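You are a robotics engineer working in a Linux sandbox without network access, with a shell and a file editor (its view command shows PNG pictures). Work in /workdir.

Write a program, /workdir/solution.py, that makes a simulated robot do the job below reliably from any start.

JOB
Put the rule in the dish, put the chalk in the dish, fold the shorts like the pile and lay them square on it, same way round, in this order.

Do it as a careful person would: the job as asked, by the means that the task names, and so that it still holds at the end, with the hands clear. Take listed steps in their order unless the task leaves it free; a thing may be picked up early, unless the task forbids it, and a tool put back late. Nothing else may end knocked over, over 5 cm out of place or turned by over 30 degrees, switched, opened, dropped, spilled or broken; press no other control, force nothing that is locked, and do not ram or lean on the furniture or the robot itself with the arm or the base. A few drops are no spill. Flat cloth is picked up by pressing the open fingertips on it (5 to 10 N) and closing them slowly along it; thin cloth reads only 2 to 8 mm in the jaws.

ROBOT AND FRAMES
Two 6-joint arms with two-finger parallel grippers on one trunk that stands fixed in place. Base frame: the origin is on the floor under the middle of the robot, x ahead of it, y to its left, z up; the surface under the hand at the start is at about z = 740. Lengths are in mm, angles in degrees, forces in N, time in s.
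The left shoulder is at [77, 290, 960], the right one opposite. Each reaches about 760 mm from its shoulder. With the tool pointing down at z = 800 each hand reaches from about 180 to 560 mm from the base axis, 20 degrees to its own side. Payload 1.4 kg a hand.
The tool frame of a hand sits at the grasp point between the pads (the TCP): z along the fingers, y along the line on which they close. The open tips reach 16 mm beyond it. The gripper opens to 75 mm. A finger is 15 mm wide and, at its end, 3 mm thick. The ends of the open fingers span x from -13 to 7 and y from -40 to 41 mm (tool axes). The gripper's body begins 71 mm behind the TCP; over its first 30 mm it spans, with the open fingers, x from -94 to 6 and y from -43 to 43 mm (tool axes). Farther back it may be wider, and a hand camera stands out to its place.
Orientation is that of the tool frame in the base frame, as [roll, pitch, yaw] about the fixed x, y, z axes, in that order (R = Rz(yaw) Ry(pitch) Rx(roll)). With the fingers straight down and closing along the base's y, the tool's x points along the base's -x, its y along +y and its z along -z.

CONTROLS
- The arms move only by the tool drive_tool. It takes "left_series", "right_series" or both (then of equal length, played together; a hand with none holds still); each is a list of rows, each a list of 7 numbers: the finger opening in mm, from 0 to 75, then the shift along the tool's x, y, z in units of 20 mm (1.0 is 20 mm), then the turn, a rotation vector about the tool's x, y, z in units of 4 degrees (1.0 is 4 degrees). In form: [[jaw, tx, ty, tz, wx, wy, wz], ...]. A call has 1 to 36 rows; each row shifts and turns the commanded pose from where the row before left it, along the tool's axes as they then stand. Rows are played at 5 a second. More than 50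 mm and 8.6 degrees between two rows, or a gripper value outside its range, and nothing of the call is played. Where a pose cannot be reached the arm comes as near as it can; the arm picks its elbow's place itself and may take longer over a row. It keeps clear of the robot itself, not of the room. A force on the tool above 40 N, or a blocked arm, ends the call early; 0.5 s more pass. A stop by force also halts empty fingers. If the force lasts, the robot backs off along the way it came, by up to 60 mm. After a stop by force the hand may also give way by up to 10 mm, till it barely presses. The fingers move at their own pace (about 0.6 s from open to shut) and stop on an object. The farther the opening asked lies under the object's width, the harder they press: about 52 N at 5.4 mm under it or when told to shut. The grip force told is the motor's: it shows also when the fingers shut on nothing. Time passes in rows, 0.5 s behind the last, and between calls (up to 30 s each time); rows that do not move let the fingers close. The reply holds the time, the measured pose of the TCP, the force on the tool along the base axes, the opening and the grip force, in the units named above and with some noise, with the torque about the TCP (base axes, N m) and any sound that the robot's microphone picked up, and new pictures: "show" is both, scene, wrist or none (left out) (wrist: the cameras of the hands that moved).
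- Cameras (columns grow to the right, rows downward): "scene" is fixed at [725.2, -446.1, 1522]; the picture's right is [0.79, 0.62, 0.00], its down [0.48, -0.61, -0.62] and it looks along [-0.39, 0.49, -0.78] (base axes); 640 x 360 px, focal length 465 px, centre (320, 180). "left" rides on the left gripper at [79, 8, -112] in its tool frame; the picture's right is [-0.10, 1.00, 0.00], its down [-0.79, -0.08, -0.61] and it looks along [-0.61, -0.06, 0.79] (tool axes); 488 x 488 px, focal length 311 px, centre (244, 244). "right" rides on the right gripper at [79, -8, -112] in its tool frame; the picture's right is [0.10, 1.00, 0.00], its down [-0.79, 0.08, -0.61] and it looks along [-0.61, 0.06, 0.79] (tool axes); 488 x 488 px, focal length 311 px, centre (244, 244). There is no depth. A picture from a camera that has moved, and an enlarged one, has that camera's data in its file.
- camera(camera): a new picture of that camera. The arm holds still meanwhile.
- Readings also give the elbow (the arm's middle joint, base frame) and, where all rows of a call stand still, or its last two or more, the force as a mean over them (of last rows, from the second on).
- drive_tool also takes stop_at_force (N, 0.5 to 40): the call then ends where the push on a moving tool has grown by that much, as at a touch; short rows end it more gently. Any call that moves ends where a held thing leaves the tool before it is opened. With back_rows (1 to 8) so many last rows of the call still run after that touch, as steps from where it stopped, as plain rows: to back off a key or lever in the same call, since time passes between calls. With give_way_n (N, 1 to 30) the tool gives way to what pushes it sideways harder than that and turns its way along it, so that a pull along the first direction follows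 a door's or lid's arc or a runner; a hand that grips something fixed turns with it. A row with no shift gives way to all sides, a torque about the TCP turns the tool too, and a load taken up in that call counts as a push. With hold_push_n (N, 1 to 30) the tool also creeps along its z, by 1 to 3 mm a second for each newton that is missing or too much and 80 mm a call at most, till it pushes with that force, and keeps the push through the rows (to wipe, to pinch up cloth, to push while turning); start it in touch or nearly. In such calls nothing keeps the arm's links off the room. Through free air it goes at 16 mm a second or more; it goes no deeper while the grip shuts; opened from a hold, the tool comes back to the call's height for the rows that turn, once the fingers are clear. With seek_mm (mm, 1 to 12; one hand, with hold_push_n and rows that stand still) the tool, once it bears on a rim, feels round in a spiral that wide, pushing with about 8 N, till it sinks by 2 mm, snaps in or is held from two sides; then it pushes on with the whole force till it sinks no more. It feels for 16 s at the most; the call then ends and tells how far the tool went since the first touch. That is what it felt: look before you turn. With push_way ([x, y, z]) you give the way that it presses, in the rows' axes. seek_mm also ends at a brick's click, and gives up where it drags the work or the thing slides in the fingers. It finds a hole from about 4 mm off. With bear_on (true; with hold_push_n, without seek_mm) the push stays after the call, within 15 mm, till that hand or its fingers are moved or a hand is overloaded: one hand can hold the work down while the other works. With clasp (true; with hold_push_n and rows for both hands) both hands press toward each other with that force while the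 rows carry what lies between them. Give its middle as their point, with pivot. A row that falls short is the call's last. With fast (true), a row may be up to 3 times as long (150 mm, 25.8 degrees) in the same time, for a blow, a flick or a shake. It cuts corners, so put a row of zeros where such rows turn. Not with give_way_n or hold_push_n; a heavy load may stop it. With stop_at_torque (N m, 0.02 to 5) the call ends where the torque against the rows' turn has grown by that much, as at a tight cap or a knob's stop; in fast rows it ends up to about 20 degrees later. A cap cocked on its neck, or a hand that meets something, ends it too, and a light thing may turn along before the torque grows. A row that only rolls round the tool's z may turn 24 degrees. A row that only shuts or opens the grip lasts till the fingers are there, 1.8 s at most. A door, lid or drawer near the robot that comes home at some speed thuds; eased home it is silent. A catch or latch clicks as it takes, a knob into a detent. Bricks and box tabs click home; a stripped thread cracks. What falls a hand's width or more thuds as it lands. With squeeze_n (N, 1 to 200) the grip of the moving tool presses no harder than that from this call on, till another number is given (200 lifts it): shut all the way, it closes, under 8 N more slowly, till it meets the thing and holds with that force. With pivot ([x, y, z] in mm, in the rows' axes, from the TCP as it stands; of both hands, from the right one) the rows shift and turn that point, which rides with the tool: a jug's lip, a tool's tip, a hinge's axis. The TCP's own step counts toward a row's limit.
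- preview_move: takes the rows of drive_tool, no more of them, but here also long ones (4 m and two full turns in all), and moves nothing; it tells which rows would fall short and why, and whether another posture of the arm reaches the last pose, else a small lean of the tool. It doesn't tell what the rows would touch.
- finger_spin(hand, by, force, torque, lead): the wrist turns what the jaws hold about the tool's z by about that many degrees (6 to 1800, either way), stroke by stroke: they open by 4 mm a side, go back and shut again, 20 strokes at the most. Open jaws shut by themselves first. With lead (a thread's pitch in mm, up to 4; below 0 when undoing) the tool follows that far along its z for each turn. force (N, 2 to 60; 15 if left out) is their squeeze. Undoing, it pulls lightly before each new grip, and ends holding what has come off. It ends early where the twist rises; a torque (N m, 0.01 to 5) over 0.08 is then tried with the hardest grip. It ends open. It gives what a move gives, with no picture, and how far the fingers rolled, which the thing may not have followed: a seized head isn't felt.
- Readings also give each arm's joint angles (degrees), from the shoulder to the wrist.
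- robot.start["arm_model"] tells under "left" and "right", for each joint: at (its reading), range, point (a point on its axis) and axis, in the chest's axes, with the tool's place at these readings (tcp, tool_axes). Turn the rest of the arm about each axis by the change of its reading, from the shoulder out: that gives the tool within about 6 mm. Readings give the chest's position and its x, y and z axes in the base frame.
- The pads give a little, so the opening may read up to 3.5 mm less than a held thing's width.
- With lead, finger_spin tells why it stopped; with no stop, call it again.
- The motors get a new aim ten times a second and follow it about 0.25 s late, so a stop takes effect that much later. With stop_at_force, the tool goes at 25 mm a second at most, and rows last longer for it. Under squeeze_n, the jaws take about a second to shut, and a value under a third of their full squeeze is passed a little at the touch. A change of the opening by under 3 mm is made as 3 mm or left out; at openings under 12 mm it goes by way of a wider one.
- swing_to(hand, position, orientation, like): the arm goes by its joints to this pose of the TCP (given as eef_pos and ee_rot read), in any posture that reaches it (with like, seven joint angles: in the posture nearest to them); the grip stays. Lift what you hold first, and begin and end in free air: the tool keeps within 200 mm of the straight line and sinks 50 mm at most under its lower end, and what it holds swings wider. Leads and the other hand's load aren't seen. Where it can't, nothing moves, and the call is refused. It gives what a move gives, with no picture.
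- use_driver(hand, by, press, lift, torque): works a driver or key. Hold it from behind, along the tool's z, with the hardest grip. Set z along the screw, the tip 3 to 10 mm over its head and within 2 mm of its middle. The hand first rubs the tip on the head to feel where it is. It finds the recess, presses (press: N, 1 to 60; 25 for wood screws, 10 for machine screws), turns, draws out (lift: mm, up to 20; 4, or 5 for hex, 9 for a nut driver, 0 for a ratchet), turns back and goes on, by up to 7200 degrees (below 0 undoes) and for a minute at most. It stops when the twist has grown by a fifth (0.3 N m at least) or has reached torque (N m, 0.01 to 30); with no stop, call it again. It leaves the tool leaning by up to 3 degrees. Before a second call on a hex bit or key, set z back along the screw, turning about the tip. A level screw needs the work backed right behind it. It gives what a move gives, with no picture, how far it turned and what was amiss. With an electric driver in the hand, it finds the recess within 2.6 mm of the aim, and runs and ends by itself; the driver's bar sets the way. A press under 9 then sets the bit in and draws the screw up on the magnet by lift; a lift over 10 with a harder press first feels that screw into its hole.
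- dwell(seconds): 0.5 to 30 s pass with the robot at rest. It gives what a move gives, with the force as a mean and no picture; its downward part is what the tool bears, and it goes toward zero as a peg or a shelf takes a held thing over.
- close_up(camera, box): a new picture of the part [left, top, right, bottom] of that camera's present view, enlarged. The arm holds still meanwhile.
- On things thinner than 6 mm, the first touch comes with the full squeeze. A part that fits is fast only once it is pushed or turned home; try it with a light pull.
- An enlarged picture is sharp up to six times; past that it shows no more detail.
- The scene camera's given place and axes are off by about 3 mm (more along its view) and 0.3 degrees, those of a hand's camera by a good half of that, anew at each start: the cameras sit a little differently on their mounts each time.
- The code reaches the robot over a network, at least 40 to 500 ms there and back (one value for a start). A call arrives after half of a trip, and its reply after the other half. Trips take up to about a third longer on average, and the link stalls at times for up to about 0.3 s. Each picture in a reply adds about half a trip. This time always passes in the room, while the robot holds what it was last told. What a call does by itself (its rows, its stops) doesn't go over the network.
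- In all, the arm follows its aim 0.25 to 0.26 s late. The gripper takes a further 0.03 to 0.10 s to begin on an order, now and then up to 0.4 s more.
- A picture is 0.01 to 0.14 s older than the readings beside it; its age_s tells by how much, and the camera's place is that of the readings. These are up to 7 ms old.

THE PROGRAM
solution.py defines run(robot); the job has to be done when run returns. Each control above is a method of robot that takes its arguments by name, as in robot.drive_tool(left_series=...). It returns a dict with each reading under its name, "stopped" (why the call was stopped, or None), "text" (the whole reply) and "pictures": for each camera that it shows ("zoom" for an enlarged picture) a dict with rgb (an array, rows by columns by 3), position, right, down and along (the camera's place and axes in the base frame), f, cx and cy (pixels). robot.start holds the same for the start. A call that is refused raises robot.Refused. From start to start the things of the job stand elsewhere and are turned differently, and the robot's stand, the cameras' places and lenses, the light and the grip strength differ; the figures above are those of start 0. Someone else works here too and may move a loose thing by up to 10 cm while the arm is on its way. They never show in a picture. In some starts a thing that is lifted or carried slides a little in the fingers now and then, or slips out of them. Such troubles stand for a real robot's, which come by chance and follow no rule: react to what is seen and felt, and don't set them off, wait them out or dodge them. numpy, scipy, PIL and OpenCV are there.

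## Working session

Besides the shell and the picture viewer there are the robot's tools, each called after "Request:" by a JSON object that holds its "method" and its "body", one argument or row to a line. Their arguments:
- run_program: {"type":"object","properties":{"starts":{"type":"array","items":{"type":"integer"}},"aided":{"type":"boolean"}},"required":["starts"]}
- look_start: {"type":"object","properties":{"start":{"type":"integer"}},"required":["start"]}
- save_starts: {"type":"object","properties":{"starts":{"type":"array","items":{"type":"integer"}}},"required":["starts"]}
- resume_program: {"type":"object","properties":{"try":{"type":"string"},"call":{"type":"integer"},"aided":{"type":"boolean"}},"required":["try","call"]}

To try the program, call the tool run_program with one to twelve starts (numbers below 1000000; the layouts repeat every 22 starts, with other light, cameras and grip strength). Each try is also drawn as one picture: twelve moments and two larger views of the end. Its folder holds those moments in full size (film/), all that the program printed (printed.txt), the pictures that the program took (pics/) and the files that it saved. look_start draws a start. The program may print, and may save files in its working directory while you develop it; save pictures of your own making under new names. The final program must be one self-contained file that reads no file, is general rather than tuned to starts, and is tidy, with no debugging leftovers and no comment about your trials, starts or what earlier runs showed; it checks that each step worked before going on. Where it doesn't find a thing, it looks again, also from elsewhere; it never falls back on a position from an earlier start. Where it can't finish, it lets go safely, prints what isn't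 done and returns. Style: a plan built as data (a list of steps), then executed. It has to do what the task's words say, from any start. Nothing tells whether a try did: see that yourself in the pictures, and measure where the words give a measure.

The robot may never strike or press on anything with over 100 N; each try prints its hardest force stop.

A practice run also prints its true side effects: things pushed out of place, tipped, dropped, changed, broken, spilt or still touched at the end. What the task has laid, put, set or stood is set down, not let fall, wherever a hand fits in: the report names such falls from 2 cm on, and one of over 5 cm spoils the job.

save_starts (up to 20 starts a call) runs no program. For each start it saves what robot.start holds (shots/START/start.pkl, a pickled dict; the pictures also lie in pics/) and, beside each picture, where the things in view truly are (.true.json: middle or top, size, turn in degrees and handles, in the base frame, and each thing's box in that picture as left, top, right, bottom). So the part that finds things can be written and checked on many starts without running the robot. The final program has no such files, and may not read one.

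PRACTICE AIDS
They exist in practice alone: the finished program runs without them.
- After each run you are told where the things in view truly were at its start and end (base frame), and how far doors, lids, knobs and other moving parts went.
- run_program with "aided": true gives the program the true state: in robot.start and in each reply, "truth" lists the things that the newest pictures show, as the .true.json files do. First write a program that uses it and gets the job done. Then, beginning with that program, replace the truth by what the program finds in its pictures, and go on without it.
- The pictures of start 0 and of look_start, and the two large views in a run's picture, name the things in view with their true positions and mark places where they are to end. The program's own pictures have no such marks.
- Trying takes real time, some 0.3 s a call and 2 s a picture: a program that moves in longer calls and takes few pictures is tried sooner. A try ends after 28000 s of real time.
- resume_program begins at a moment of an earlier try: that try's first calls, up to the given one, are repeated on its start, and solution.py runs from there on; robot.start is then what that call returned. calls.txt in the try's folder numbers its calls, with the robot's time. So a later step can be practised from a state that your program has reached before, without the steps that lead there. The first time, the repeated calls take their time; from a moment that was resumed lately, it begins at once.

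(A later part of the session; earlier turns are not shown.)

```bash
cd /workdir && cat src/f_cloth.py src/g_pile.py
```

```text
# ---------------------------------------------------------------- folding

# A place of the left side seam, how far the hand is turned there, and where that part of the shorts lies.
Grip = namedtuple('Grip', 'along yaw frame')


def pinch(hands, side, force, highest):
    """Presses the open fingertips on cloth, unless they land on something higher, and closes them along it."""
    hands.touch(side, force)
    if hands.pose(side).tip[2] > highest:
        return False
    hands.grip(side, 0, 5, squeeze_n=20, **hands.pressing(side, force))
    return hands.holds(side)


def carry(hands, stations, step):
    """Moves hands that hold cloth through stations (a pose for each), and makes sure that they still do."""
    sides = list(stations[0])
    for pace in (step, step / 2, step / 2):
        stopped = hands.move({side: [station[side] for station in stations] for side in sides}, pace)
        if not all(hands.holds(side, .3) for side in sides):
            raise Failed('the cloth has slipped out of the fingers')
        if not stopped:
            return
        gaps = [sum(norm(station[side].tip - hands.pose(side).tip) for side in sides) for station in stations]
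        stations = stations[np.argmin(gaps):]
    raise Failed('the cloth is held back')


def stroke(hands, side, start, shift):
    """Slides cloth over the table, by pressing open fingertips on it at the frame start."""
    pose = hands.arms[side].reach(raised(start.origin, TABLE + 18), start.angle, jaw=75, level=20.)
    hands.travel(**{side: backed(pose, 30, 60)})
    hands.settle(**{side: pose})
    goal = hands.pose(side).tip[:2] + shift
    hands.touch(side, 8)
    for _ in range(4):
        rest = goal - hands.pose(side).tip[:2]
        if rest @ shift < 3 * norm(shift):
            break
        hands.move({side: [shifted(hands.aimed(side), rest)]}, 6., **hands.pressing(side, 8))
    hands.move({side: [Pose(hands.pose(side).tip + 10 * UP, hands.aimed(side).axes, None)]}, 15.)
    hands.withdraw(side)


def seam_place(job, side, inset=0.):
    """The frame at the place of the left side seam that a hand is to take, or that far within."""
    along, yaw, frame = job.grips[side]
    return frame.moved(along, job.shorts.side(along), yaw).moved(v=-inset)


def locate_grip(job, side, sights, off):
    """Fits a grip to its corner of the shorts, which is off by about that much, and keeps it in the hand's reach."""
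    shorts, frame = job.shorts, job.grips[side].frame
    best = dict(left=shorts.hem + 55, right=shorts.waist - 72)[side]
    near = norm(shorts.points - [best, shorts.side(best)]) < 150
    frame = track(sights, frame, [(shorts.points[near], shorts.normals[near])], TABLE + 4, first_gate=off + 15,
                  trust=(off, off, off / 6))[0]
    for along, yaw in product(np.arange(best, 0, -4 * np.sign(best)), (0, 10, 20)):
        job.grips[side] = Grip(along, yaw, frame)
        place = seam_place(job, side, 10)
        lean = job.hands.arms[side].lean(raised(place.origin, TABLE + 18), place.angle, 30, -2,
                                         level=30., floor=TABLE + 28)
        if lean and lean[1] <= 0:
            return


def gap_to_dish(job):
    """How far the dish stands from the place of the left hand."""
    rim = seam_place(job, 'left').local(border(job, DISH))
    return rim[np.abs(rim[:, 0]) < 25, 1].min(initial=np.inf)


def make_room(job):
    """Finds the shorts anew, and slides them till both hands can get at their left side seam."""
    hands, shorts = job.hands, job.shorts
    for _ in range(7):
        hands.park(*SIDES)
        sights = look_at_corners(hands, job.frame.world(shorts.points))
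        job.frame = track(sights, job.frame, [(shorts.points, shorts.normals)], TABLE + 4, first_gate=110)[0]
        job.places[DISH] = spot(sights, DISH) or job.places[DISH]
        for side in SIDES:
            job.grips[side] = Grip(0., 0., job.frame)
            locate_grip(job, side, sights, 30.)
        too_far, gap = shorts.waist - 112 - job.grips['right'].along, gap_to_dish(job)
        if too_far > 0:
            stroke(hands, 'left', job.frame.moved(-30, 75), -min(.6 * too_far + 10, 80) * job.frame.u)
        elif gap < FINGER_ROOM:
            stroke(hands, 'right', job.frame.moved(10, -70), (gap - FINGER_ROOM - 12) * job.frame.v)
        else:
            return
    raise Failed('the hands find no room at the side of the shorts')


def take_edge(job, side, pitch):
    """Pinches up the left side seam. Tells how much cloth there is between the grip and the middle line."""
    hands = job.hands
    for more in (0, 0, 0, 11, 11):
        opening, depth = 56 + more, EDGE_BITE[side] + more

        def above():
            place = seam_place(job, side, depth - opening / 2)
            return hands.arms[side].reach(raised(place.origin, TABLE + 18), place.angle, pitch, -2, opening,
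                                          level=30., floor=TABLE + 28)

        hands.travel(**{side: backed(above(), 30, 70, 75)})
        locate_grip(job, side, hands.look(side), 12.)
        hands.settle(**{side: above()})
        if pinch(hands, side, 7, TABLE + 14):
            hands.move({side: [backed(hands.aimed(side), 0, 25)]}, rest=2)
            if hands.holds(side, 1.5):
                return job.shorts.side(job.grips[side].along) - depth
        hands.grip(side, opening)
        hands.withdraw(side)
    raise Failed(f'the {side} hand gets no hold of the shorts')


def fold_lengthwise(job):
    """Lays the left half over the right half, by its side seam."""
    hands, shorts = job.hands, job.shorts
    span = {side: take_edge(job, side, pitch) for side, pitch in zip(SIDES, (-5, 30))}
    slack = dict(left=(-9, 5, 0), right=(13, -1, 0))

    def grips(frame, places, left_roll, *right_lean):
        """The poses of both hands, at places (shift along the seam, v, height) in a frame."""
        tips = {side: raised(frame.world([job.grips[side].along + u, v]), TABLE + height)
                for side, (u, v, height) in places.items()}
        return {side: hands.arms[side].reach(tips[side], frame.angle + yaw, pitch, roll, short=100)
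                for side, (yaw, pitch, roll) in zip(SIDES, ((0, 2, left_roll), right_lean))}

    def lifted(out, up, slope):
        """Both grips in one plane of that slope, the left one at these parts of its span."""
        way = np.array([0, np.cos(np.radians(slope)), np.sin(np.radians(slope))])
        return {side: span['left'] * np.array([0, out, up]) - (span['left'] - span[side]) * way for side in SIDES}

    def over(part):
        """That part of the way from above the middle line down to the right side seam."""
        arc = (1 + .4 * part * (1 - part)) * np.array([0, -part, 1 - part])
        return {side: (span[side] - 8) * arc + part * np.array(slack[side]) + 20 * UP for side in SIDES}

    # Lifting the seam slides the shorts to the left, where the left hand can follow them down again.
    # The right hand is turned outward meanwhile, so that the seam cannot catch on its camera.
    goal = Frame(*FOLDING_PLACE)
    midway = Frame((job.frame.origin + goal.origin) / 2, (job.frame.angle + goal.angle) / 2)
    carry(hands, [grips(job.frame, lifted(1, .36, 20), -10, 18, 30, 0),
                  grips(midway, lifted(.85, .71, 45), -35, 24, 30, 0),
                  grips(goal, lifted(.63, .95, 62), -50, 28, 30, 0)], 30.)
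    carry(hands, [grips(goal, over(part), -65, 28, 30, -5) for part in (0, .25, .5)], 25.)
    job.frame = track(hands.look(*SIDES, 'scene'), goal, [shorts.right_half()], TABLE + 4, first_gate=70)[0]
    carry(hands, [grips(job.frame, over(.75), -64, 24, 32, -15), grips(job.frame, over(1), -62, 20, 36, -25)], 15.)
    landing = grips(job.frame, over(1), -62, job.grips['right'].yaw + 4, 40, -25)
    hands.settle(**landing)

    # The strip that was in the jaws stands up: the open fingers stroke it outward and flat.
    lower_finger = dict(left=TABLE + 17, right=TABLE + 22)
    opened = {side: Pose(raised(pose.tip[:2], lower_finger[side] + 15 * abs(pose.axes[2, 1])), pose.axes, 30)
              for side, pose in landing.items()}
    hands.settle(**opened)
    hands.move({side: [shifted(pose, -70 * job.frame.v), shifted(pose, -80 * job.frame.v, 30)]
                for side, pose in opened.items()}, 12.)
    hands.withdraw(*SIDES)
    hands.park(*SIDES)


def locate_halved(job):
    """Finds where the halved shorts lie, and makes sure that they are halved."""
    hands, shorts = job.hands, job.shorts
    sights = []
    for side, target, offset in (('right', [-120, -260], [60, 0]), ('right', [220, -170], [-120, -20]),
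                                 ('left', [180, -20], [-100, 20]), ('left', [-100, -40], [40, 20])):
        sights += hands.look_at(side, raised(job.frame.world(target), TABLE), raised(offset @ job.frame.axes, 340))
        if target[0] * (side == 'right' or -1) > 0:
            hands.park(side)
    job.frame = track(sights, job.frame, [shorts.right_half()], TABLE + 4, first_gate=90)[0]
    outline = next((job.frame.local(patch) for patch in patches(sights, TABLE + 8)
                    if job.frame.local(patch.mean(0))[1] > -shorts.width), np.zeros((1, 2)))
    box = np.array([outline.min(0), outline.max(0)])
    if np.abs(box - [[shorts.hem, -shorts.width], [shorts.waist, 0]]).max() > 50:
        raise Failed('the shorts do not lie folded in half')


def make_way(job):
    """Slides the halved shorts away from the pile, if they lie too near it to be towed onto it."""
    lack = TOW_ROOM + job.frame.local(job.pile.frame.origin)[1]
    if lack > 0:
        stroke(job.hands, 'left', job.frame.moved(120, -60), (lack + 50) * job.frame.v)
        job.hands.park('left')
        job.frame = job.frame.moved(0, .75 * (lack + 50), (lack + 50) / 10)
        locate_halved(job)


def fold_across(job):
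    """Lifts the halved shorts by the crease till the legs hang, and lays them back on their legs."""
    hands, shorts, frame = job.hands, job.shorts, job.frame
    crease = shorts.waist - job.pile.length + 12
    legs = crease - shorts.hem
    places = dict(left=(crease + 3, -40), right=(crease - 3, 30 - shorts.side(crease)))
    pitch = dict(left=32, right=12)

    def grips(ahead, height, roll, jaw=None):
        return {side: hands.arms[side].reach(raised(frame.moved(u=ahead).world(places[side]), TABLE + height),
                                             frame.angle - 87, pitch[side], roll, jaw, level=1 + 20 * (roll == 0))
                for side in SIDES}

    hands.travel(**grips(0, 90, 0, 75))
    hands.settle(**grips(0, 28, 0))
    for side in SIDES:
        for _ in range(3):
            if pinch(hands, side, 12, TABLE + 30):
                break
            hands.grip(side, 75)
            hands.settle(**{side: grips(0, 28, 0)[side]})
        else:
            raise Failed(f'the {side} hand gets no hold of the crease')
    carry(hands, [grips(ahead * legs, height * legs, roll)
                  for ahead, height, roll in ((.14, .3, 10), (.54, .7, 40), (.92, 1.06, 65))], 20.)
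    carry(hands, [grips(ahead * legs, height * legs, roll)
                  for ahead, height, roll in ((.92, .93, 65), (.7, .75, 65), (.44, .5, 60), (.09, .14, 55))], 15.)
    hands.move(dict(left=[backed(hands.aimed('left'), 0, 5, 40)]), rest=3)
    hands.withdraw('left')
    # A first short pull takes up the slack for the tow.
    carry(hands, [dict(right=shifted(hands.aimed('right'), [-20, -20] @ frame.axes))], 15.)
    job.frame = frame.moved(shorts.waist - 25, -20)


# ---------------------------------------------------------------- the pile
# Folded shorts have their frame where spine and waistband meet; u and v point away from them.

Pile = namedtuple('Pile', 'frame length top')


def straight_edges(shorts, spine=230):
    """That much of the spine of folded shorts, and the edge of their waistband."""
    return [straight([-spine, 0], [-12, 0]), straight([0, -12], [0, 12 - shorts.side(shorts.waist - 15)])]


def measure_pile(job):
    """Finds the pile: where its top pair lies, which way round, and how long it is folded."""
    hands, height, sights = job.hands, TABLE + 24, []

    def outline():
        return next((patch for patch in patches(sights, height)
                     if job.frame.local(patch.mean(0))[1] < -job.shorts.width - 50), None)

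    for target in ((430, -750), (430, -600), (620, -700), (280, -820)):
        sights += hands.look_at('right', raised(target, height), [-130, 30, 380])
        if outline() is not None:
            break
    else:
        raise Failed('the pile is not to be seen')
    for way in np.array([[1, 1], [1, -1], [-1, -1], [-1, 1]]):
        corner = outline()[(outline() @ way).argmax()]
        sights += hands.look_at('right', raised(corner - 40 * way, height), raised([-60, 40] - 50 * way, 360))
    middle, _, angle = cv2.minAreaRect(outline().astype(np.float32))
    # The folded pair leaves one corner of its rectangle empty: beside the waistband, away from the spine.
    frame = min((Frame(middle, wrap(angle + turn)) for turn in range(0, 360, 90)),
                key=lambda frame: (frame.local(outline()) @ [1, -1]).max())
    if abs(wrap(frame.angle - job.frame.angle)) > 45:
        raise Failed('the pile is turned too far for the shorts to be laid on it the same way round')
    frame = frame.moved(*frame.local(outline()).max(0))
    for edge, offset in (([-130, -30], [-30, -100]), ([-30, -90], [-140, 0]), ([-40, -40], [-100, -90])):
        sights += hands.look_at('right', raised(frame.world(edge), height), raised(offset @ frame.axes, 330))
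    frame, _, height = track(sights, frame, straight_edges(job.shorts), height - 4, rise=1.5, least_slope=.05)
    local = frame.local(outline())
    job.pile = Pile(frame.moved(3, 6, 1.3), 3 - np.median(local[outward(local)[:, 0] < -.9, 0]), height + 11)


def watch_folded(job, slant, trust, above=340):
    """Brings the frame of the towed shorts up to date, and tells how unsure it is.

    They swing more than they stretch, so trust is given along and across their diagonal of this slant.
    """
    hands, diagonal = job.hands, Frame([0, 0], slant)
    target, base = job.frame.world([-50, -60]), hands.arms['left'].base
    place = base + (target - base) * min(560 / norm(target - base), .9)
    sights = hands.look_at('left', raised(target, TABLE), raised(place - target, above)) + hands.look('scene')
    edges = [tuple(map(diagonal.local, edge)) for edge in straight_edges(job.shorts, 150)]
    frame, unsure, _ = track(sights, job.frame.moved(turn=slant), edges, TABLE + 9, doubt=4., rise=3., trust=trust)
    job.frame = frame.moved(turn=-slant)
    return unsure


def locate_folded(job):
    """Finds the folded shorts, and makes sure that they are as long as those on the pile."""
    tip = job.hands.pose('right').tip
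    for above in (340, 440, 260):
        unsure = watch_folded(job, heading(-job.frame.local(tip)), (40., 40., 5.), above)
        if unsure[:2].max() < 15 and abs(28 - job.frame.local(tip)[0] - job.pile.length) < 40:
            return
    raise Failed('the shorts do not lie folded like the pile')


def plan_tow(start, angle, grip, goal, base):
    """The way of a grip that tows folded shorts like a trailer into the goal frame: its points and their turn.

    grip is the place of the grip in the frame of the shorts. The pull sways to either side to steer them,
    but a wide sway, or one toward the end, warps them more than it turns them.
    """
    corners = np.array([[0, 0], [-280, 0], [-280, -290], [0, -200]])
    progress = np.linspace(goal.local(start)[1], grip[1], 31)
    climb = np.diff(np.interp(progress, [-145, -65], [TRAILER_CLIMB, 0]))
    late = np.interp(progress[1:], [-230, -170], [1, 0])
    steering = np.interp(progress[1:], [-185, -150], [.78, 1])

    def tow(choice):
        length, sways = choice[0] / 30, np.interp(np.linspace(0, 4, 30), range(5), choice[1:])
        aside = np.sin(np.radians(sways))
        turns = climb + steering * np.degrees(length * aside / (1 + .8 * aside ** 2) / TRAILER_LENGTH)
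        pulls = np.radians(angle + np.cumsum(turns) - turns / 2 + heading(grip) + TRAILER_SKEW + sways)
        points = start + length * np.cumsum(np.c_[np.cos(pulls), np.sin(pulls)], axis=0)
        return points, angle + np.cumsum(turns), sways

    def faults(choice):
        points, angles, sways = tow(choice)
        misses = Frame(points[-1], angles[-1]).world(corners - grip) - goal.world(corners)
        u, v = goal.local(points).T
        foul = np.maximum(HEM_CLEARANCE - u, 0) * np.interp(v, [-70, -30, 10, 50], [0, 1, 1, 0])
        return np.r_[misses.ravel(), foul / 4, np.maximum(norm(points - base) - TOW_REACH, 0) / 2,
                     choice[1:] / 14, np.diff(choice[1:]) / 20, late * sways * np.sqrt(choice[0]) / 90]

    first = np.r_[norm(goal.world(grip) - start) + 1, np.zeros(5)]
    return tow(least_squares(faults, first, bounds=([0] + [-55] * 5, [2000] + [55] * 5), x_scale=10.).x)[:2]


def tow_station(job, point, angle):
    """The pose of the towing hand at a point of its way: high enough to lift the crease over the pile's edge."""
    height = np.interp(-job.pile.frame.local(point)[1], [-190, -40, 120, 230],
                       [TABLE + 28, TABLE + 95, TABLE + 95, job.pile.top + 28])
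    return dict(right=job.hands.arms['right'].reach(raised(point, height), angle - 88, 12, 55,
                                                    short=40, floor=height + 10, room=5))


def lay_on_pile(job):
    """Tows the folded shorts by the outer end of their crease up onto the pile, stretch by stretch."""
    hands, pile, swing = job.hands, job.pile.frame, 0.
    tip, base = hands.pose('right').tip, hands.arms['right'].base
    grips = [job.frame.local(tip)]
    stretch = norm(pile.world([-250, -250]) - base)
    aim = pile.moved(*(np.interp(stretch, list(TOW_AIMS), part) for part in zip(*TOW_AIMS.values())))
    for _ in range(20):
        swing = max(swing, wrap(job.frame.angle - pile.angle))
        slant = heading(-np.mean(grips, 0))
        grip = Frame([0, 0], slant).world([-norm(np.mean(grips, 0)) - 4, 0])
        points, angles = plan_tow(tip[:2], heading(job.frame.origin - tip[:2]) - slant, grip,
                                  aim.moved(v=-TOW_WARP * swing), base)
        pace = norm(points[1] - points[0])
        is_last = pace * len(points) < 70
        end = (len(points) if is_last else int(min(70 / pace, len(points) / 2))) - 1
        stations = [tow_station(job, points[index], angles[index]) for index in range(end, -1, -int(20 / pace) - 1)]
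        carry(hands, stations[::-1], 22.)
        if is_last:
            hands.settle(**stations[0])
            hands.move(dict(right=[backed(hands.aimed('right'), 0, 5, 40)]), rest=3)
            hands.withdraw('right')
            hands.park(*SIDES)
            return
        tip = hands.pose('right').tip
        angle = heading(Frame(points[end], angles[end]).world(-grip) - tip[:2]) - slant
        drawn_up = max(tip[2] - TABLE - 50, 0) / 2      # lifted cloth spans less ground
        job.frame = Frame(tip[:2], angle).moved(*grip * (drawn_up / norm(grip) - 1))
        if norm(job.frame.origin - pile.origin) > 110:
            watch_folded(job, slant, (8., 10., 3.))
            if tip[2] < TABLE + 45:
                grips.append(job.frame.local(tip))
    raise Failed('the shorts do not get onto the pile')


def check_pile(job):
    """Makes sure that the shorts lie square on the pile. Seen aslant across them, their edges hide those below."""
    pile, height, sights = job.pile.frame, job.pile.top + 14, []
    for edge, offset in (([-130, -40], [0, -200]), ([-40, -100], [-200, 0]), ([-60, -60], [-170, -170])):
        sights += job.hands.look_at('right', raised(pile.world(edge), height), raised(offset @ pile.axes, 260))
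    job.hands.park('right')
    frame, unsure, _ = track(sights, pile, straight_edges(job.shorts), height, rise=3., least_slope=.4)
    job.frame = frame.moved(6, 4, 1.5)      # seen so, the edges seem to lie this far within
    spine, waistband = (pile.local(job.frame.world(points)) for points, _ in straight_edges(job.shorts))
    overhang = np.r_[spine[:, 1], waistband[:, 0]]
    if unsure[:2].max() > 15 or overhang.min() < -29 or overhang.max() > 19:
        raise Failed('the shorts do not lie square on the pile')
```

```bash
cd /workdir && cat dev/e41.py dev/e42.py dev/e43.py dev/mk.sh dev/t95.sh dev/judge.py; cat dev/j069.txt; ls runs | tail -30
```

```text
def tru(job):
    T = job.hands.robot.truth
    return ' | '.join('%s %s yaw %s tilt %s' % (k, np.round(T[k]['centre']).astype(int).tolist(), T[k]['yaw'], T[k].get('tilt')) for k in ('rule', 'chalk', 'dish') if k in T)
_pick_up = pick_up
def pick_up(job, thing, *a):
    print('pick', job.hands.robot.n(), thing.name, job.places[thing], 'dish', job.places[DISH], '||', tru(job))
    r = _pick_up(job, thing, *a); print('   ->', r, 'width', job.hands.arms['left'].width, 'tip', job.hands.pose('left').tip); return r
_lower = lower_into_dish
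def lower_into_dish(job, thing, side, hold):
    _lower(job, thing, side, hold); print('   lowered', job.hands.robot.n(), 'tip', job.hands.pose('left').tip, 'width', job.hands.arms['left'].width, tru(job))
def body(job):
    for k in range(getattr(job, 'done', 0), 3):
        step = PLAN[k]; step.action(job, *step.arguments); job.done = k + 1; checkpoint(job, step.action.__name__)
    check_dish(job); print('END', tru(job))
def make_job(robot):
    import glob
    n, d, truth = pickle.load(open(sorted(glob.glob('/workdir/runs/071_start418/state_*.pkl'), key=lambda f: int(f.split('_')[-1][:-4]))[0], 'rb')); job = _load(d)
    job.hands.robot = Log(robot, 60); job.hands.robot.truth = {**truth, **job.hands.robot.truth}
    for a in job.hands.arms.values(): a.read(robot.start); a.command = a.joints
    print(robot.start['text'][:600]); _job[0] = job; job.hands.jaws['left'] = 0.; print('tip', job.hands.pose('left').tip)
    job.hands.grip('left', 28); job.hands.withdraw('left'); return job
# forced drops, to practise the recovery
_rng = np.random.default_rng(int(time.time() * 1000) % 100000); _drops = {}
_play2 = Hands.play
def play2(self, rows, **options):
    if _drops.get('armed') and self.jaws['left'] == 0 and 'left' in rows:
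        _drops['armed'] = False; R = rows['left']; n = len(R) - 2; k = int(np.clip(round(n * _rng.uniform(.4, .95)), 1, n))
        _play2(self, dict(left=R[:k - 1] + [[self.arms['left'].width + 14] + R[k - 1][1:]] + [[self.arms['left'].width + 14] + [0.] * 6] * 3))
        self.arms['left'].command = self.arms['left'].joints
        print('   DROP at row', k, 'of', n, 'tip', self.pose('left').tip)
        self.arms['left'].width = 0.
        return 'dropped'
    return _play2(self, rows, **options)
Hands.play = play2
_lower2 = lower_into_dish
def lower_into_dish(job, thing, side, hold):
    _drops[thing] = _drops.get(thing, 0) + 1; _drops['armed'] = _drops[thing] <= NDROP
    _lower2(job, thing, side, hold)
NDROP = 2
#!/bin/bash
cd /workdir; rm -f /tmp/variant_*; cat src/*.py dev/devlib.py "$@" > solution.py; python3 -m py_compile solution.py; date
for s in "${@:2}"; do echo "=== $s"; grep -v "^   track\|checkpoint" runs/$1_start$s/my.txt | sed 's/np.float64//g; s/ tilt 0//g; s/stopped in row/STOP/; s/(left hand): the force on the tool changed by as much as was asked.*/touch/' | cut -c1-210; done
exec(open('/workdir/dev/off.py').read())
# start: dish(x,y,yaw) rule(x,y,yaw) chalk(x,y,yaw) own corners + neck (xy), pile (x,y,yaw)
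D=eval(open(sys.argv[1]).read())
for s,(dish,rule,chalk,own,pile) in D.items():
    f=Frame(pile[:2],pile[2]+90).moved(139,158.5); O=f.local(np.array(own,float)); d=Frame(dish[:2],dish[2]+90); m=[]
    for t,p in ((RULE,rule),(CHALK,chalk)):
        c=d.local(Frame(p[:2],p[2]).world(np.array([[1,1],[1,-1],[-1,1],[-1,-1]])*[t.length/2,t.width/2])); m.append(int((np.array([85,60])-np.abs(c)).min()))
    print(s,'dish margins',m,'| own',O.round().astype(int).tolist(),'| out: waist %.0f spine(neck) %.0f hem %.0f'%(O[:,0].max(),O[4,1],-317-O[:,1].min()))
{398:((293,205,-95),(291,183,-5),(297,230,-4),[[551,-880],[559,-905],[619,-788],[608,-786],[599,-598]],(474,-754,-83)),
399:((281,158,-112),(272,139,157),(292,184,158),[[488,-928],[508,-937],[550,-829],[538,-840],[532,-651]],(414,-811,-84)),
400:((315,178,-119),(303,157,151),(328,198,-29),[[492,-916],[495,-945],[564,-842],[557,-842],[581,-654]],(429,-788,-95)),
401:((287,146,-92),(285,125,-2),(299,171,178),[[567,-922],[577,-951],[636,-828],[623,-836],[614,-645]],(495,-812,-82)),
402:((286,237,-90),(287,216,-179),(285,261,-180),[[476,-878],[489,-903],[574,-785],[572,-778],[584,-590]],(446,-730,-95)),
403:((242,111,-93),(251,88,-3),(274,137,-2),[[509,-971],[525,-973],[598,-840],[591,-850],[582,-655]],(457,-823,-87)),
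404:((354,227,-69),(360,209,20),(347,246,20),[[521,-868],[528,-908],[592,-792],[583,-776],[585,-594]],(457,-749,-89)),
405:((297,225,-97),(295,202,174),(295,248,173),[[561,-879],[578,-895],[641,-762],[635,-772],[617,-579]],(497,-740,-84)),
406:((304,177,-68),(312,158,22),(292,202,22),[[588,-904],[606,-910],[657,-766],[650,-788],[614,-596]],(522,-780,-82)),
407:((268,128,-81),(273,106,8),(268,157,-172),[[444,-951],[458,-978],[532,-848],[526,-851],[517,-657]],(383,-818,-83)),
408:((257,96,-90),(271,73,0),(278,122,1),[[426,-956],[426,-996],[536,-899],[532,-888],[586,-709]],(425,-818,-108)),
410:((254,108,-85),(269,87,-174),(266,133,-175),[[495,-939],[501,-977],[584,-861],[573,-866],[590,-672]],(448,-824,-95))}
069_start406
069_start407
069_start408
069_start410
070_start409
070_start411
070_start412
070_start413
070_start414
070_start415
070_start416
070_start417
070_start418
070_start419
070_start430
070_start432
071_start418
072_start418
073_start484
073_start485
073_start486
073_start487
073_start488
073_start489
073_start490
073_start491
073_start492
073_start493
073_start494
073_start495
```

```bash
cd /workdir && sed -i "s/print(robot.start\['text'\]\[:600\]); _job\[0\] = job;/job.snags = []; _job[0] = job;/" dev/e42.py && bash dev/mk.sh dev/e41.py dev/e42.py && tail -8 solution.py
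```

```text
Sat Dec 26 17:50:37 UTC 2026
    check_dish(job); print('END', tru(job))
def make_job(robot):
    import glob
    n, d, truth = pickle.load(open(sorted(glob.glob('/workdir/runs/071_start418/state_*.pkl'), key=lambda f: int(f.split('_')[-1][:-4]))[0], 'rb')); job = _load(d)
    job.hands.robot = Log(robot, 60); job.hands.robot.truth = {**truth, **job.hands.robot.truth}
    for a in job.hands.arms.values(): a.read(robot.start); a.command = a.joints
    job.snags = []; _job[0] = job; job.hands.jaws['left'] = 0.; print('tip', job.hands.pose('left').tip)
    job.hands.grip('left', 28); job.hands.withdraw('left'); return job
```

Request:
{"method": "resume_program", "body": {
  "try": "runs/070_start418",
  "call": 60,
  "aided": true
}}

```text
start 418: the program ran to its end; ended at 203 s after 47 calls; force stops 0; side effects: none; picture: runs/074_start418/film.png
truly, at the start (base frame, mm): rule middle [520.0, 260.0, 751.0], turned 97.0 degrees; crew dish top [311.0, 161.0, 744.0], turned -105.0 degrees; chalk middle [643.0, 185.0, 751.0], turned -4.0 degrees; work shorts middle [468.0, -260.0, 743.0], its own corners (two of the hem, then the upper outer ends) [[259.0, 77.0, 746.0], [203.0, -555.0, 746.0], [691.0, -479.0, 747.0], [725.0, -87.0, 751.0]], the middle of its top edge [709.0, -281.0, 742.0], 100% lying open; dish middle [311.0, 161.0, 754.0], turned -105.0 degrees
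truly, at the end (base frame, mm): rule middle [307.0, 142.0, 752.0], turned 164.0 degrees; crew dish top [311.0, 161.0, 744.0], turned -105.0 degrees; chalk middle [317.0, 185.0, 755.0], turned -16.0 degrees; work shorts middle [468.0, -260.0, 743.0], its own corners (two of the hem, then the upper outer ends) [[259.0, 77.0, 746.0], [203.0, -555.0, 746.0], [691.0, -479.0, 747.0], [725.0, -87.0, 751.0]], the middle of its top edge [709.0, -281.0, 742.0], 100% lying open; dish middle [311.0, 161.0, 754.0], turned -105.0 degrees; folded shorts middle [391.0, -780.0, 764.0], turned -86.0 degrees; folded shorts middle [372.0, -780.0, 748.0], turned -88.0 degrees
```

```bash
cd /workdir && cat src/*.py > solution.py && python3 -m py_compile solution.py && python3 dev/lint.py solution.py | head -20; md5sum solution.py; rm -rf dev/src_075; cp -r src dev/src_075; grep -n "open(\|truth\|pickle\|print(" solution.py
```

```text
unused local .0 in genexpr
unused local .0 in genexpr
unused local .0 in genexpr
unused local .0 in genexpr
unused local .0 in genexpr
unused local .0 in genexpr
unused local .0 in genexpr
unused local .0 in genexpr
unused local .0 in genexpr
unused local .0 in genexpr
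unused local .0 in genexpr
unused local balls in look
unused local first in play
unused local step in move
unused local thing in spot
unused local z in spot
unused local sights in find
unused local .0 in genexpr
unused local .0 in genexpr
unused local .0 in genexpr
dba871f6bb5521327a61d2c0405ad8bf  solution.py
1297:            print(f'The {side} hand is not clear: {trouble}')
1306:            print(f'Stopped, because {trouble}. Not done: ' + '; '.join(step.words for step in PLAN[index:]) + '.')
1309:    print('The job is done.')
```

Request:
{"method": "run_program", "body": {
  "starts": [496,497,498,499,500,501,502,503,504,505,506,507]
}}

```text
start 496: the program ran to its end; ended at 462 s after 261 calls; force stops 0; side effects: none; picture: runs/075_start496/film.png
truly, at the start (base frame, mm): rule middle [494.0, 162.0, 751.0], turned -37.0 degrees; crew dish top [257.0, 96.0, 744.0], turned -90.0 degrees; chalk middle [501.0, 14.0, 751.0], turned 19.0 degrees; work shorts middle [418.0, -310.0, 743.0], its own corners (two of the hem, then the upper outer ends) [[209.0, 27.0, 746.0], [153.0, -605.0, 746.0], [641.0, -528.0, 747.0], [675.0, -137.0, 751.0]], the middle of its top edge [659.0, -331.0, 742.0], 100% lying open; dish middle [257.0, 96.0, 754.0], turned -90.0 degrees
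truly, at the end (base frame, mm): rule middle [273.0, 73.0, 755.0], turned 0.0 degrees; crew dish top [257.0, 96.0, 744.0], turned -90.0 degrees; chalk middle [280.0, 122.0, 755.0], turned 0.0 degrees; work shorts middle [414.0, -798.0, 782.0], its own corners (two of the hem, then the upper outer ends) [[428.0, -969.0, 774.0], [456.0, -982.0, 772.0], [545.0, -887.0, 774.0], [537.0, -899.0, 798.0]], the middle of its top edge [593.0, -716.0, 790.0], 31% lying open; dish middle [257.0, 96.0, 754.0], turned -90.0 degrees; folded shorts middle [426.0, -817.0, 764.0], turned -108.0 degrees; folded shorts middle [417.0, -802.0, 748.0], turned -110.0 degrees
The job is done.

start 497: the program ran to its end; ended at 441 s after 226 calls; force stops 0; side effects: none; picture: runs/075_start497/film.png
truly, at the start (base frame, mm): rule middle [511.0, 176.0, 751.0], turned -79.0 degrees; crew dish top [379.0, 224.0, 744.0], turned -97.0 degrees; chalk middle [648.0, 224.0, 751.0], turned 158.0 degrees; work shorts middle [518.0, -210.0, 743.0], its own corners (two of the hem, then the upper outer ends) [[309.0, 127.0, 746.0], [253.0, -505.0, 746.0], [741.0, -429.0, 747.0], [775.0, -37.0, 751.0]], the middle of its top edge [759.0, -231.0, 742.0], 100% lying open; dish middle [379.0, 224.0, 754.0], turned -97.0 degrees
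truly, at the end (base frame, mm): rule middle [374.0, 199.0, 755.0], turned -8.0 degrees; crew dish top [379.0, 224.0, 744.0], turned -97.0 degrees; chalk middle [385.0, 244.0, 755.0], turned 173.0 degrees; work shorts middle [466.0, -716.0, 781.0], its own corners (two of the hem, then the upper outer ends) [[531.0, -868.0, 773.0], [542.0, -904.0, 768.0], [618.0, -776.0, 776.0], [607.0, -755.0, 795.0]], the middle of its top edge [607.0, -579.0, 781.0], 31% lying open; dish middle [379.0, 224.0, 754.0], turned -97.0 degrees; folded shorts middle [472.0, -729.0, 764.0], turned -91.0 degrees; folded shorts middle [452.0, -730.0, 748.0], turned -93.0 degrees
The job is done.

start 498: the program ran to its end; ended at 447 s after 256 calls; force stops 0; side effects: none; picture: runs/075_start498/film.png
truly, at the start (base frame, mm): rule middle [547.0, 47.0, 751.0], turned -101.0 degrees; crew dish top [254.0, 108.0, 744.0], turned -85.0 degrees; chalk middle [479.0, 39.0, 751.0], turned -127.0 degrees; work shorts middle [418.0, -310.0, 743.0], its own corners (two of the hem, then the upper outer ends) [[209.0, 27.0, 746.0], [153.0, -605.0, 746.0], [641.0, -529.0, 747.0], [675.0, -137.0, 751.0]], the middle of its top edge [659.0, -331.0, 742.0], 100% lying open; dish middle [254.0, 108.0, 754.0], turned -85.0 degrees
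truly, at the end (base frame, mm): rule middle [265.0, 89.0, 755.0], turned -174.0 degrees; crew dish top [254.0, 108.0, 744.0], turned -85.0 degrees; chalk middle [263.0, 132.0, 755.0], turned -174.0 degrees; work shorts middle [430.0, -799.0, 782.0], its own corners (two of the hem, then the upper outer ends) [[489.0, -967.0, 774.0], [505.0, -970.0, 783.0], [584.0, -844.0, 775.0], [572.0, -866.0, 790.0]], the middle of its top edge [578.0, -670.0, 788.0], 31% lying open; dish middle [254.0, 108.0, 754.0], turned -85.0 degrees; folded shorts middle [448.0, -824.0, 764.0], turned -95.0 degrees; folded shorts middle [429.0, -818.0, 748.0], turned -98.0 degrees
The job is done.

start 499: the program ran to its end; ended at 425 s after 225 calls; force stops 0; side effects: none; picture: runs/075_start499/film.png
truly, at the start (base frame, mm): rule middle [545.0, 255.0, 751.0], turned 124.0 degrees; crew dish top [301.0, 183.0, 744.0], turned -90.0 degrees; chalk middle [520.0, 63.0, 751.0], turned -24.0 degrees; work shorts middle [468.0, -260.0, 743.0], its own corners (two of the hem, then the upper outer ends) [[259.0, 77.0, 746.0], [203.0, -555.0, 746.0], [691.0, -479.0, 747.0], [725.0, -87.0, 751.0]], the middle of its top edge [709.0, -281.0, 742.0], 100% lying open; dish middle [301.0, 183.0, 754.0], turned -90.0 degrees
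truly, at the end (base frame, mm): rule middle [300.0, 161.0, 755.0], turned 179.0 degrees; crew dish top [301.0, 183.0, 744.0], turned -90.0 degrees; chalk middle [301.0, 207.0, 755.0], turned -1.0 degrees; work shorts middle [432.0, -782.0, 782.0], its own corners (two of the hem, then the upper outer ends) [[496.0, -939.0, 771.0], [507.0, -960.0, 774.0], [581.0, -831.0, 772.0], [571.0, -839.0, 802.0]], the middle of its top edge [575.0, -648.0, 791.0], 30% lying open; dish middle [301.0, 183.0, 754.0], turned -90.0 degrees; folded shorts middle [430.0, -796.0, 764.0], turned -89.0 degrees; folded shorts middle [410.0, -799.0, 748.0], turned -91.0 degrees
The job is done.

start 500: the program ran to its end; ended at 497 s after 228 calls; force stops 0; side effects: none; picture: runs/075_start500/film.png
truly, at the start (base frame, mm): rule middle [488.0, 181.0, 751.0], turned 59.0 degrees; crew dish top [339.0, 175.0, 744.0], turned -100.0 degrees; chalk middle [604.0, 141.0, 751.0], turned 16.0 degrees; work shorts middle [468.0, -260.0, 743.0], its own corners (two of the hem, then the upper outer ends) [[259.0, 77.0, 746.0], [203.0, -555.0, 746.0], [691.0, -479.0, 747.0], [725.0, -87.0, 751.0]], the middle of its top edge [709.0, -281.0, 742.0], 100% lying open; dish middle [339.0, 175.0, 754.0], turned -100.0 degrees
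truly, at the end (base frame, mm): rule middle [335.0, 153.0, 755.0], turned -9.0 degrees; crew dish top [340.0, 174.0, 744.0], turned -100.0 degrees; chalk middle [343.0, 199.0, 755.0], turned -10.0 degrees; work shorts middle [445.0, -751.0, 782.0], its own corners (two of the hem, then the upper outer ends) [[509.0, -911.0, 772.0], [529.0, -926.0, 767.0], [583.0, -827.0, 776.0], [579.0, -817.0, 798.0]], the middle of its top edge [598.0, -632.0, 783.0], 30% lying open; dish middle [340.0, 174.0, 754.0], turned -100.0 degrees; folded shorts middle [456.0, -772.0, 764.0], turned -96.0 degrees; folded shorts middle [438.0, -764.0, 748.0], turned -99.0 degrees
The job is done.

start 501: the program ran to its end; ended at 395 s after 226 calls; force stops 0; side effects: none; picture: runs/075_start501/film.png
truly, at the start (base frame, mm): rule middle [414.0, 109.0, 751.0], turned -93.0 degrees; crew dish top [276.0, 115.0, 744.0], turned -97.0 degrees; chalk middle [483.0, 79.0, 751.0], turned -121.0 degrees; work shorts middle [418.0, -310.0, 743.0], its own corners (two of the hem, then the upper outer ends) [[209.0, 27.0, 746.0], [153.0, -605.0, 746.0], [641.0, -528.0, 747.0], [675.0, -137.0, 751.0]], the middle of its top edge [659.0, -331.0, 742.0], 100% lying open; dish middle [276.0, 115.0, 754.0], turned -97.0 degrees
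truly, at the end (base frame, mm): rule middle [273.0, 92.0, 755.0], turned -7.0 degrees; crew dish top [276.0, 115.0, 744.0], turned -97.0 degrees; chalk middle [281.0, 136.0, 755.0], turned 174.0 degrees; work shorts middle [345.0, -780.0, 782.0], its own corners (two of the hem, then the upper outer ends) [[415.0, -931.0, 773.0], [427.0, -944.0, 781.0], [490.0, -837.0, 773.0], [484.0, -858.0, 790.0]], the middle of its top edge [499.0, -665.0, 791.0], 30% lying open; folded shorts middle [354.0, -804.0, 764.0], turned -93.0 degrees; folded shorts middle [333.0, -800.0, 748.0], turned -96.0 degrees; dish middle [276.0, 115.0, 754.0], turned -97.0 degrees
The job is done.

start 502: the program ran to its end; ended at 577 s after 274 calls; force stops 0; side effects: none; picture: runs/075_start502/film.png
truly, at the start (base frame, mm): rule middle [530.0, 338.0, 751.0], turned 17.0 degrees; crew dish top [345.0, 335.0, 744.0], turned -91.0 degrees; chalk middle [656.0, 228.0, 751.0], turned -162.0 degrees; work shorts middle [518.0, -110.0, 743.0], its own corners (two of the hem, then the upper outer ends) [[309.0, 227.0, 746.0], [253.0, -405.0, 746.0], [741.0, -329.0, 747.0], [775.0, 63.0, 751.0]], the middle of its top edge [759.0, -131.0, 742.0], 100% lying open; dish middle [345.0, 335.0, 754.0], turned -91.0 degrees
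truly, at the end (base frame, mm): rule middle [342.0, 315.0, 755.0], turned 0.0 degrees; crew dish top [346.0, 335.0, 744.0], turned -91.0 degrees; chalk middle [342.0, 361.0, 755.0], turned 180.0 degrees; work shorts middle [476.0, -586.0, 781.0], its own corners (two of the hem, then the upper outer ends) [[525.0, -737.0, 773.0], [534.0, -773.0, 759.0], [620.0, -668.0, 776.0], [616.0, -642.0, 793.0]], the middle of its top edge [638.0, -470.0, 779.0], 32% lying open; dish middle [346.0, 335.0, 754.0], turned -91.0 degrees; folded shorts middle [489.0, -598.0, 764.0], turned -97.0 degrees; folded shorts middle [472.0, -589.0, 748.0], turned -100.0 degrees
The job is done.

start 503: the program ran to its end; ended at 474 s after 229 calls; force stops 0; side effects: none; picture: runs/075_start503/film.png
truly, at the start (base frame, mm): rule middle [486.0, 111.0, 751.0], turned -120.0 degrees; crew dish top [245.0, 120.0, 744.0], turned -95.0 degrees; chalk middle [622.0, 16.0, 751.0], turned 125.0 degrees; work shorts middle [418.0, -310.0, 743.0], its own corners (two of the hem, then the upper outer ends) [[209.0, 27.0, 746.0], [153.0, -605.0, 746.0], [641.0, -529.0, 747.0], [675.0, -137.0, 751.0]], the middle of its top edge [659.0, -331.0, 742.0], 100% lying open; dish middle [245.0, 120.0, 754.0], turned -95.0 degrees
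truly, at the end (base frame, mm): rule middle [254.0, 98.0, 755.0], turned 175.0 degrees; crew dish top [245.0, 120.0, 744.0], turned -95.0 degrees; chalk middle [269.0, 144.0, 755.0], turned 175.0 degrees; work shorts middle [384.0, -789.0, 782.0], its own corners (two of the hem, then the upper outer ends) [[451.0, -940.0, 773.0], [457.0, -969.0, 772.0], [535.0, -842.0, 774.0], [521.0, -860.0, 790.0]], the middle of its top edge [534.0, -665.0, 791.0], 31% lying open; dish middle [245.0, 120.0, 754.0], turned -95.0 degrees; folded shorts middle [392.0, -803.0, 764.0], turned -88.0 degrees; folded shorts middle [373.0, -806.0, 748.0], turned -91.0 degrees
The job is done.

start 504: the program ran to its end; ended at 428 s after 225 calls; force stops 0; side effects: none; picture: runs/075_start504/film.png
truly, at the start (base frame, mm): rule middle [494.0, 129.0, 751.0], turned -135.0 degrees; crew dish top [318.0, 181.0, 744.0], turned -79.0 degrees; chalk middle [597.0, 140.0, 751.0], turned -81.0 degrees; work shorts middle [468.0, -260.0, 743.0], its own corners (two of the hem, then the upper outer ends) [[259.0, 77.0, 746.0], [203.0, -555.0, 746.0], [691.0, -479.0, 747.0], [725.0, -87.0, 751.0]], the middle of its top edge [709.0, -281.0, 742.0], 100% lying open; dish middle [318.0, 181.0, 754.0], turned -79.0 degrees
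truly, at the end (base frame, mm): rule middle [324.0, 159.0, 755.0], turned -168.0 degrees; crew dish top [318.0, 181.0, 744.0], turned -79.0 degrees; chalk middle [315.0, 201.0, 755.0], turned -168.0 degrees; work shorts middle [396.0, -772.0, 783.0], its own corners (two of the hem, then the upper outer ends) [[478.0, -918.0, 773.0], [497.0, -930.0, 770.0], [540.0, -818.0, 774.0], [536.0, -832.0, 792.0]], the middle of its top edge [531.0, -639.0, 789.0], 29% lying open; dish middle [318.0, 181.0, 754.0], turned -79.0 degrees; folded shorts middle [409.0, -797.0, 764.0], turned -88.0 degrees; folded shorts middle [390.0, -800.0, 748.0], turned -91.0 degrees
The job is done.

start 505: the program ran to its end; ended at 385 s after 221 calls; force stops 0; side effects: none; picture: runs/075_start505/film.png
truly, at the start (base frame, mm): rule middle [522.0, 95.0, 751.0], turned 63.0 degrees; crew dish top [313.0, 167.0, 744.0], turned -86.0 degrees; chalk middle [537.0, 212.0, 751.0], turned -61.0 degrees; work shorts middle [468.0, -260.0, 743.0], its own corners (two of the hem, then the upper outer ends) [[259.0, 77.0, 746.0], [203.0, -555.0, 746.0], [691.0, -479.0, 747.0], [725.0, -87.0, 751.0]], the middle of its top edge [709.0, -281.0, 742.0], 100% lying open; dish middle [313.0, 167.0, 754.0], turned -86.0 degrees
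truly, at the end (base frame, mm): rule middle [312.0, 145.0, 755.0], turned 4.0 degrees; crew dish top [313.0, 167.0, 744.0], turned -86.0 degrees; chalk middle [311.0, 191.0, 755.0], turned 4.0 degrees; work shorts middle [449.0, -764.0, 782.0], its own corners (two of the hem, then the upper outer ends) [[523.0, -908.0, 773.0], [542.0, -934.0, 770.0], [605.0, -804.0, 775.0], [590.0, -819.0, 801.0]], the middle of its top edge [589.0, -627.0, 794.0], 31% lying open; dish middle [313.0, 167.0, 754.0], turned -86.0 degrees; folded shorts middle [460.0, -787.0, 764.0], turned -85.0 degrees; folded shorts middle [442.0, -787.0, 748.0], turned -88.0 degrees
The job is done.

start 506: the program ran to its end; ended at 457 s after 245 calls; force stops 0; side effects: none; picture: runs/075_start506/film.png
truly, at the start (base frame, mm): rule middle [520.0, 260.0, 751.0], turned 97.0 degrees; crew dish top [311.0, 161.0, 744.0], turned -105.0 degrees; chalk middle [643.0, 185.0, 751.0], turned -4.0 degrees; work shorts middle [468.0, -260.0, 743.0], its own corners (two of the hem, then the upper outer ends) [[259.0, 77.0, 746.0], [203.0, -555.0, 746.0], [691.0, -479.0, 747.0], [725.0, -87.0, 751.0]], the middle of its top edge [709.0, -281.0, 742.0], 100% lying open; dish middle [311.0, 161.0, 754.0], turned -105.0 degrees
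truly, at the end (base frame, mm): rule middle [304.0, 142.0, 755.0], turned 165.0 degrees; crew dish top [311.0, 161.0, 744.0], turned -105.0 degrees; chalk middle [317.0, 187.0, 755.0], turned -15.0 degrees; work shorts middle [378.0, -761.0, 782.0], its own corners (two of the hem, then the upper outer ends) [[459.0, -900.0, 773.0], [465.0, -937.0, 768.0], [531.0, -813.0, 775.0], [521.0, -815.0, 796.0]], the middle of its top edge [520.0, -624.0, 788.0], 31% lying open; dish middle [311.0, 161.0, 754.0], turned -105.0 degrees; folded shorts middle [391.0, -780.0, 764.0], turned -86.0 degrees; folded shorts middle [372.0, -780.0, 748.0], turned -88.0 degrees
The job is done.

start 507: the program ran to its end; ended at 394 s after 227 calls; force stops 0; side effects: none; picture: runs/075_start507/film.png
truly, at the start (base frame, mm): rule middle [445.0, 168.0, 751.0], turned -75.0 degrees; crew dish top [302.0, 200.0, 744.0], turned -68.0 degrees; chalk middle [596.0, 211.0, 751.0], turned 155.0 degrees; work shorts middle [468.0, -260.0, 743.0], its own corners (two of the hem, then the upper outer ends) [[259.0, 77.0, 746.0], [203.0, -555.0, 746.0], [691.0, -479.0, 747.0], [725.0, -87.0, 751.0]], the middle of its top edge [709.0, -281.0, 742.0], 100% lying open; dish middle [302.0, 200.0, 754.0], turned -68.0 degrees
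truly, at the end (base frame, mm): rule middle [310.0, 180.0, 755.0], turned 22.0 degrees; crew dish top [302.0, 200.0, 744.0], turned -68.0 degrees; chalk middle [292.0, 226.0, 755.0], turned -158.0 degrees; work shorts middle [443.0, -725.0, 782.0], its own corners (two of the hem, then the upper outer ends) [[517.0, -875.0, 773.0], [523.0, -902.0, 773.0], [593.0, -782.0, 776.0], [582.0, -788.0, 797.0]], the middle of its top edge [595.0, -596.0, 790.0], 31% lying open; dish middle [302.0, 200.0, 754.0], turned -68.0 degrees; folded shorts middle [454.0, -746.0, 764.0], turned -94.0 degrees; folded shorts middle [433.0, -741.0, 748.0], turned -96.0 degrees
The job is done.
```

```bash
cd /workdir && cat > dev/j075.txt <<'E'
{496:((257,96,-90),(273,73,0),(280,122,0),[[428,-969],[456,-982],[545,-887],[537,-899],[593,-716]],(426,-817,-108)),
497:((379,224,-97),(374,199,-8),(385,244,173),[[531,-868],[542,-904],[618,-776],[607,-755],[607,-579]],(472,-729,-91)),
498:((254,108,-85),(265,89,-174),(263,132,-174),[[489,-967],[505,-970],[584,-844],[572,-866],[578,-670]],(448,-824,-95)),
499:((301,183,-90),(300,161,179),(301,207,-1),[[496,-939],[507,-960],[581,-831],[571,-839],[575,-648]],(430,-796,-89)),
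500:((340,174,-100),(335,153,-9),(343,199,-10),[[509,-911],[529,-926],[583,-827],[579,-817],[598,-632]],(456,-772,-96)),
501:((276,115,-97),(273,92,-7),(281,136,174),[[415,-931],[427,-944],[490,-837],[484,-858],[499,-665]],(354,-804,-93)),
502:((346,335,-91),(342,315,0),(342,361,180),[[525,-737],[534,-773],[620,-668],[616,-642],[638,-470]],(489,-598,-97)),
503:((245,120,-95),(254,98,175),(269,144,175),[[451,-940],[457,-969],[535,-842],[521,-860],[534,-665]],(392,-803,-88)),
504:((318,181,-79),(324,159,-168),(315,201,-168),[[478,-918],[497,-930],[540,-818],[536,-832],[531,-639]],(409,-797,-88)),
505:((313,167,-86),(312,145,4),(311,191,4),[[523,-908],[542,-934],[605,-804],[590,-819],[589,-627]],(460,-787,-85)),
506:((311,161,-105),(304,142,165),(317,187,-15),[[459,-900],[465,-937],[531,-813],[521,-815],[520,-624]],(391,-780,-86)),
507:((302,200,-68),(310,180,22),(292,226,-158),[[517,-875],[523,-902],[593,-782],[582,-788],[595,-596]],(454,-746,-94))}
E
python3 dev/judge.py dev/j075.txt; cat dev/endfilm.py; python3 dev/endfilm.py 075; ls runs/075_start502 runs/075_start502/film
```

```text
496 dish margins [6, 23] | own [[-90, -302], [-59, -306], [-4, -188], [-8, -202], [-11, -11]] | out: waist -4 spine(neck) -11 hem -11
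497 dish margins [20, 28] | own [[-78, -296], [-66, -332], [8, -203], [-4, -182], [-7, -6]] | out: waist 8 spine(neck) -6 hem 15
498 dish margins [13, 25] | own [[-86, -297], [-69, -299], [-2, -167], [-12, -190], [-23, 6]] | out: waist -2 spine(neck) 6 hem -18
499 dish margins [21, 24] | own [[-76, -303], [-65, -324], [11, -196], [1, -204], [9, -13]] | out: waist 11 spine(neck) -13 hem 7
500 dish margins [21, 23] | own [[-72, -291], [-50, -304], [-7, -200], [-12, -190], [-12, -4]] | out: waist -7 spine(neck) -4 hem -13
501 dish margins [22, 26] | own [[-71, -282], [-59, -294], [-1, -184], [-6, -206], [-1, -12]] | out: waist -1 spine(neck) -12 hem -23
502 dish margins [18, 22] | own [[-86, -292], [-73, -327], [0, -212], [-8, -187], [-7, -13]] | out: waist -0 spine(neck) -13 hem 10
503 dish margins [11, 22] | own [[-85, -297], [-80, -327], [3, -202], [-12, -220], [8, -26]] | out: waist 8 spine(neck) -26 hem 10
504 dish margins [20, 28] | own [[-74, -282], [-56, -294], [-9, -184], [-13, -198], [-12, -5]] | out: waist -9 spine(neck) -5 hem -23
505 dish margins [19, 24] | own [[-87, -285], [-70, -312], [4, -188], [-12, -202], [3, -10]] | out: waist 4 spine(neck) -10 hem -5
506 dish margins [20, 22] | own [[-80, -283], [-76, -320], [-2, -201], [-12, -202], [1, -12]] | out: waist 1 spine(neck) -12 hem 3
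507 dish margins [22, 21] | own [[-67, -283], [-59, -309], [2, -185], [-8, -191], [-9, 1]] | out: waist 2 spine(neck) 1 hem -8
import glob,cv2,numpy as np,sys
T=[]
for d in sorted(glob.glob('/workdir/runs/%s_start*'%sys.argv[1])):
    im=cv2.imread(d+'/film.png')[600:1000,760:1160].copy(); cv2.putText(im,d.split('start')[-1],(3,14),0,.5,(0,255,255),1); T.append(im)
T+=[T[0]*0]*(-len(T)%4)
cv2.imwrite('/workdir/view/s.png',np.vstack([np.hstack(T[k:k+4]) for k in range(0,len(T),4)]))
runs/075_start502:
calls.txt
film
film.png
pics
printed.txt
solution.py

runs/075_start502/film:
00_0s.png
01_40s.png
02_67s.png
03_112s.png
04_164s.png
05_234s.png
06_300s.png
07_418s.png
08_499s.png
09_521s.png
10_529s.png
11_577s.png
```

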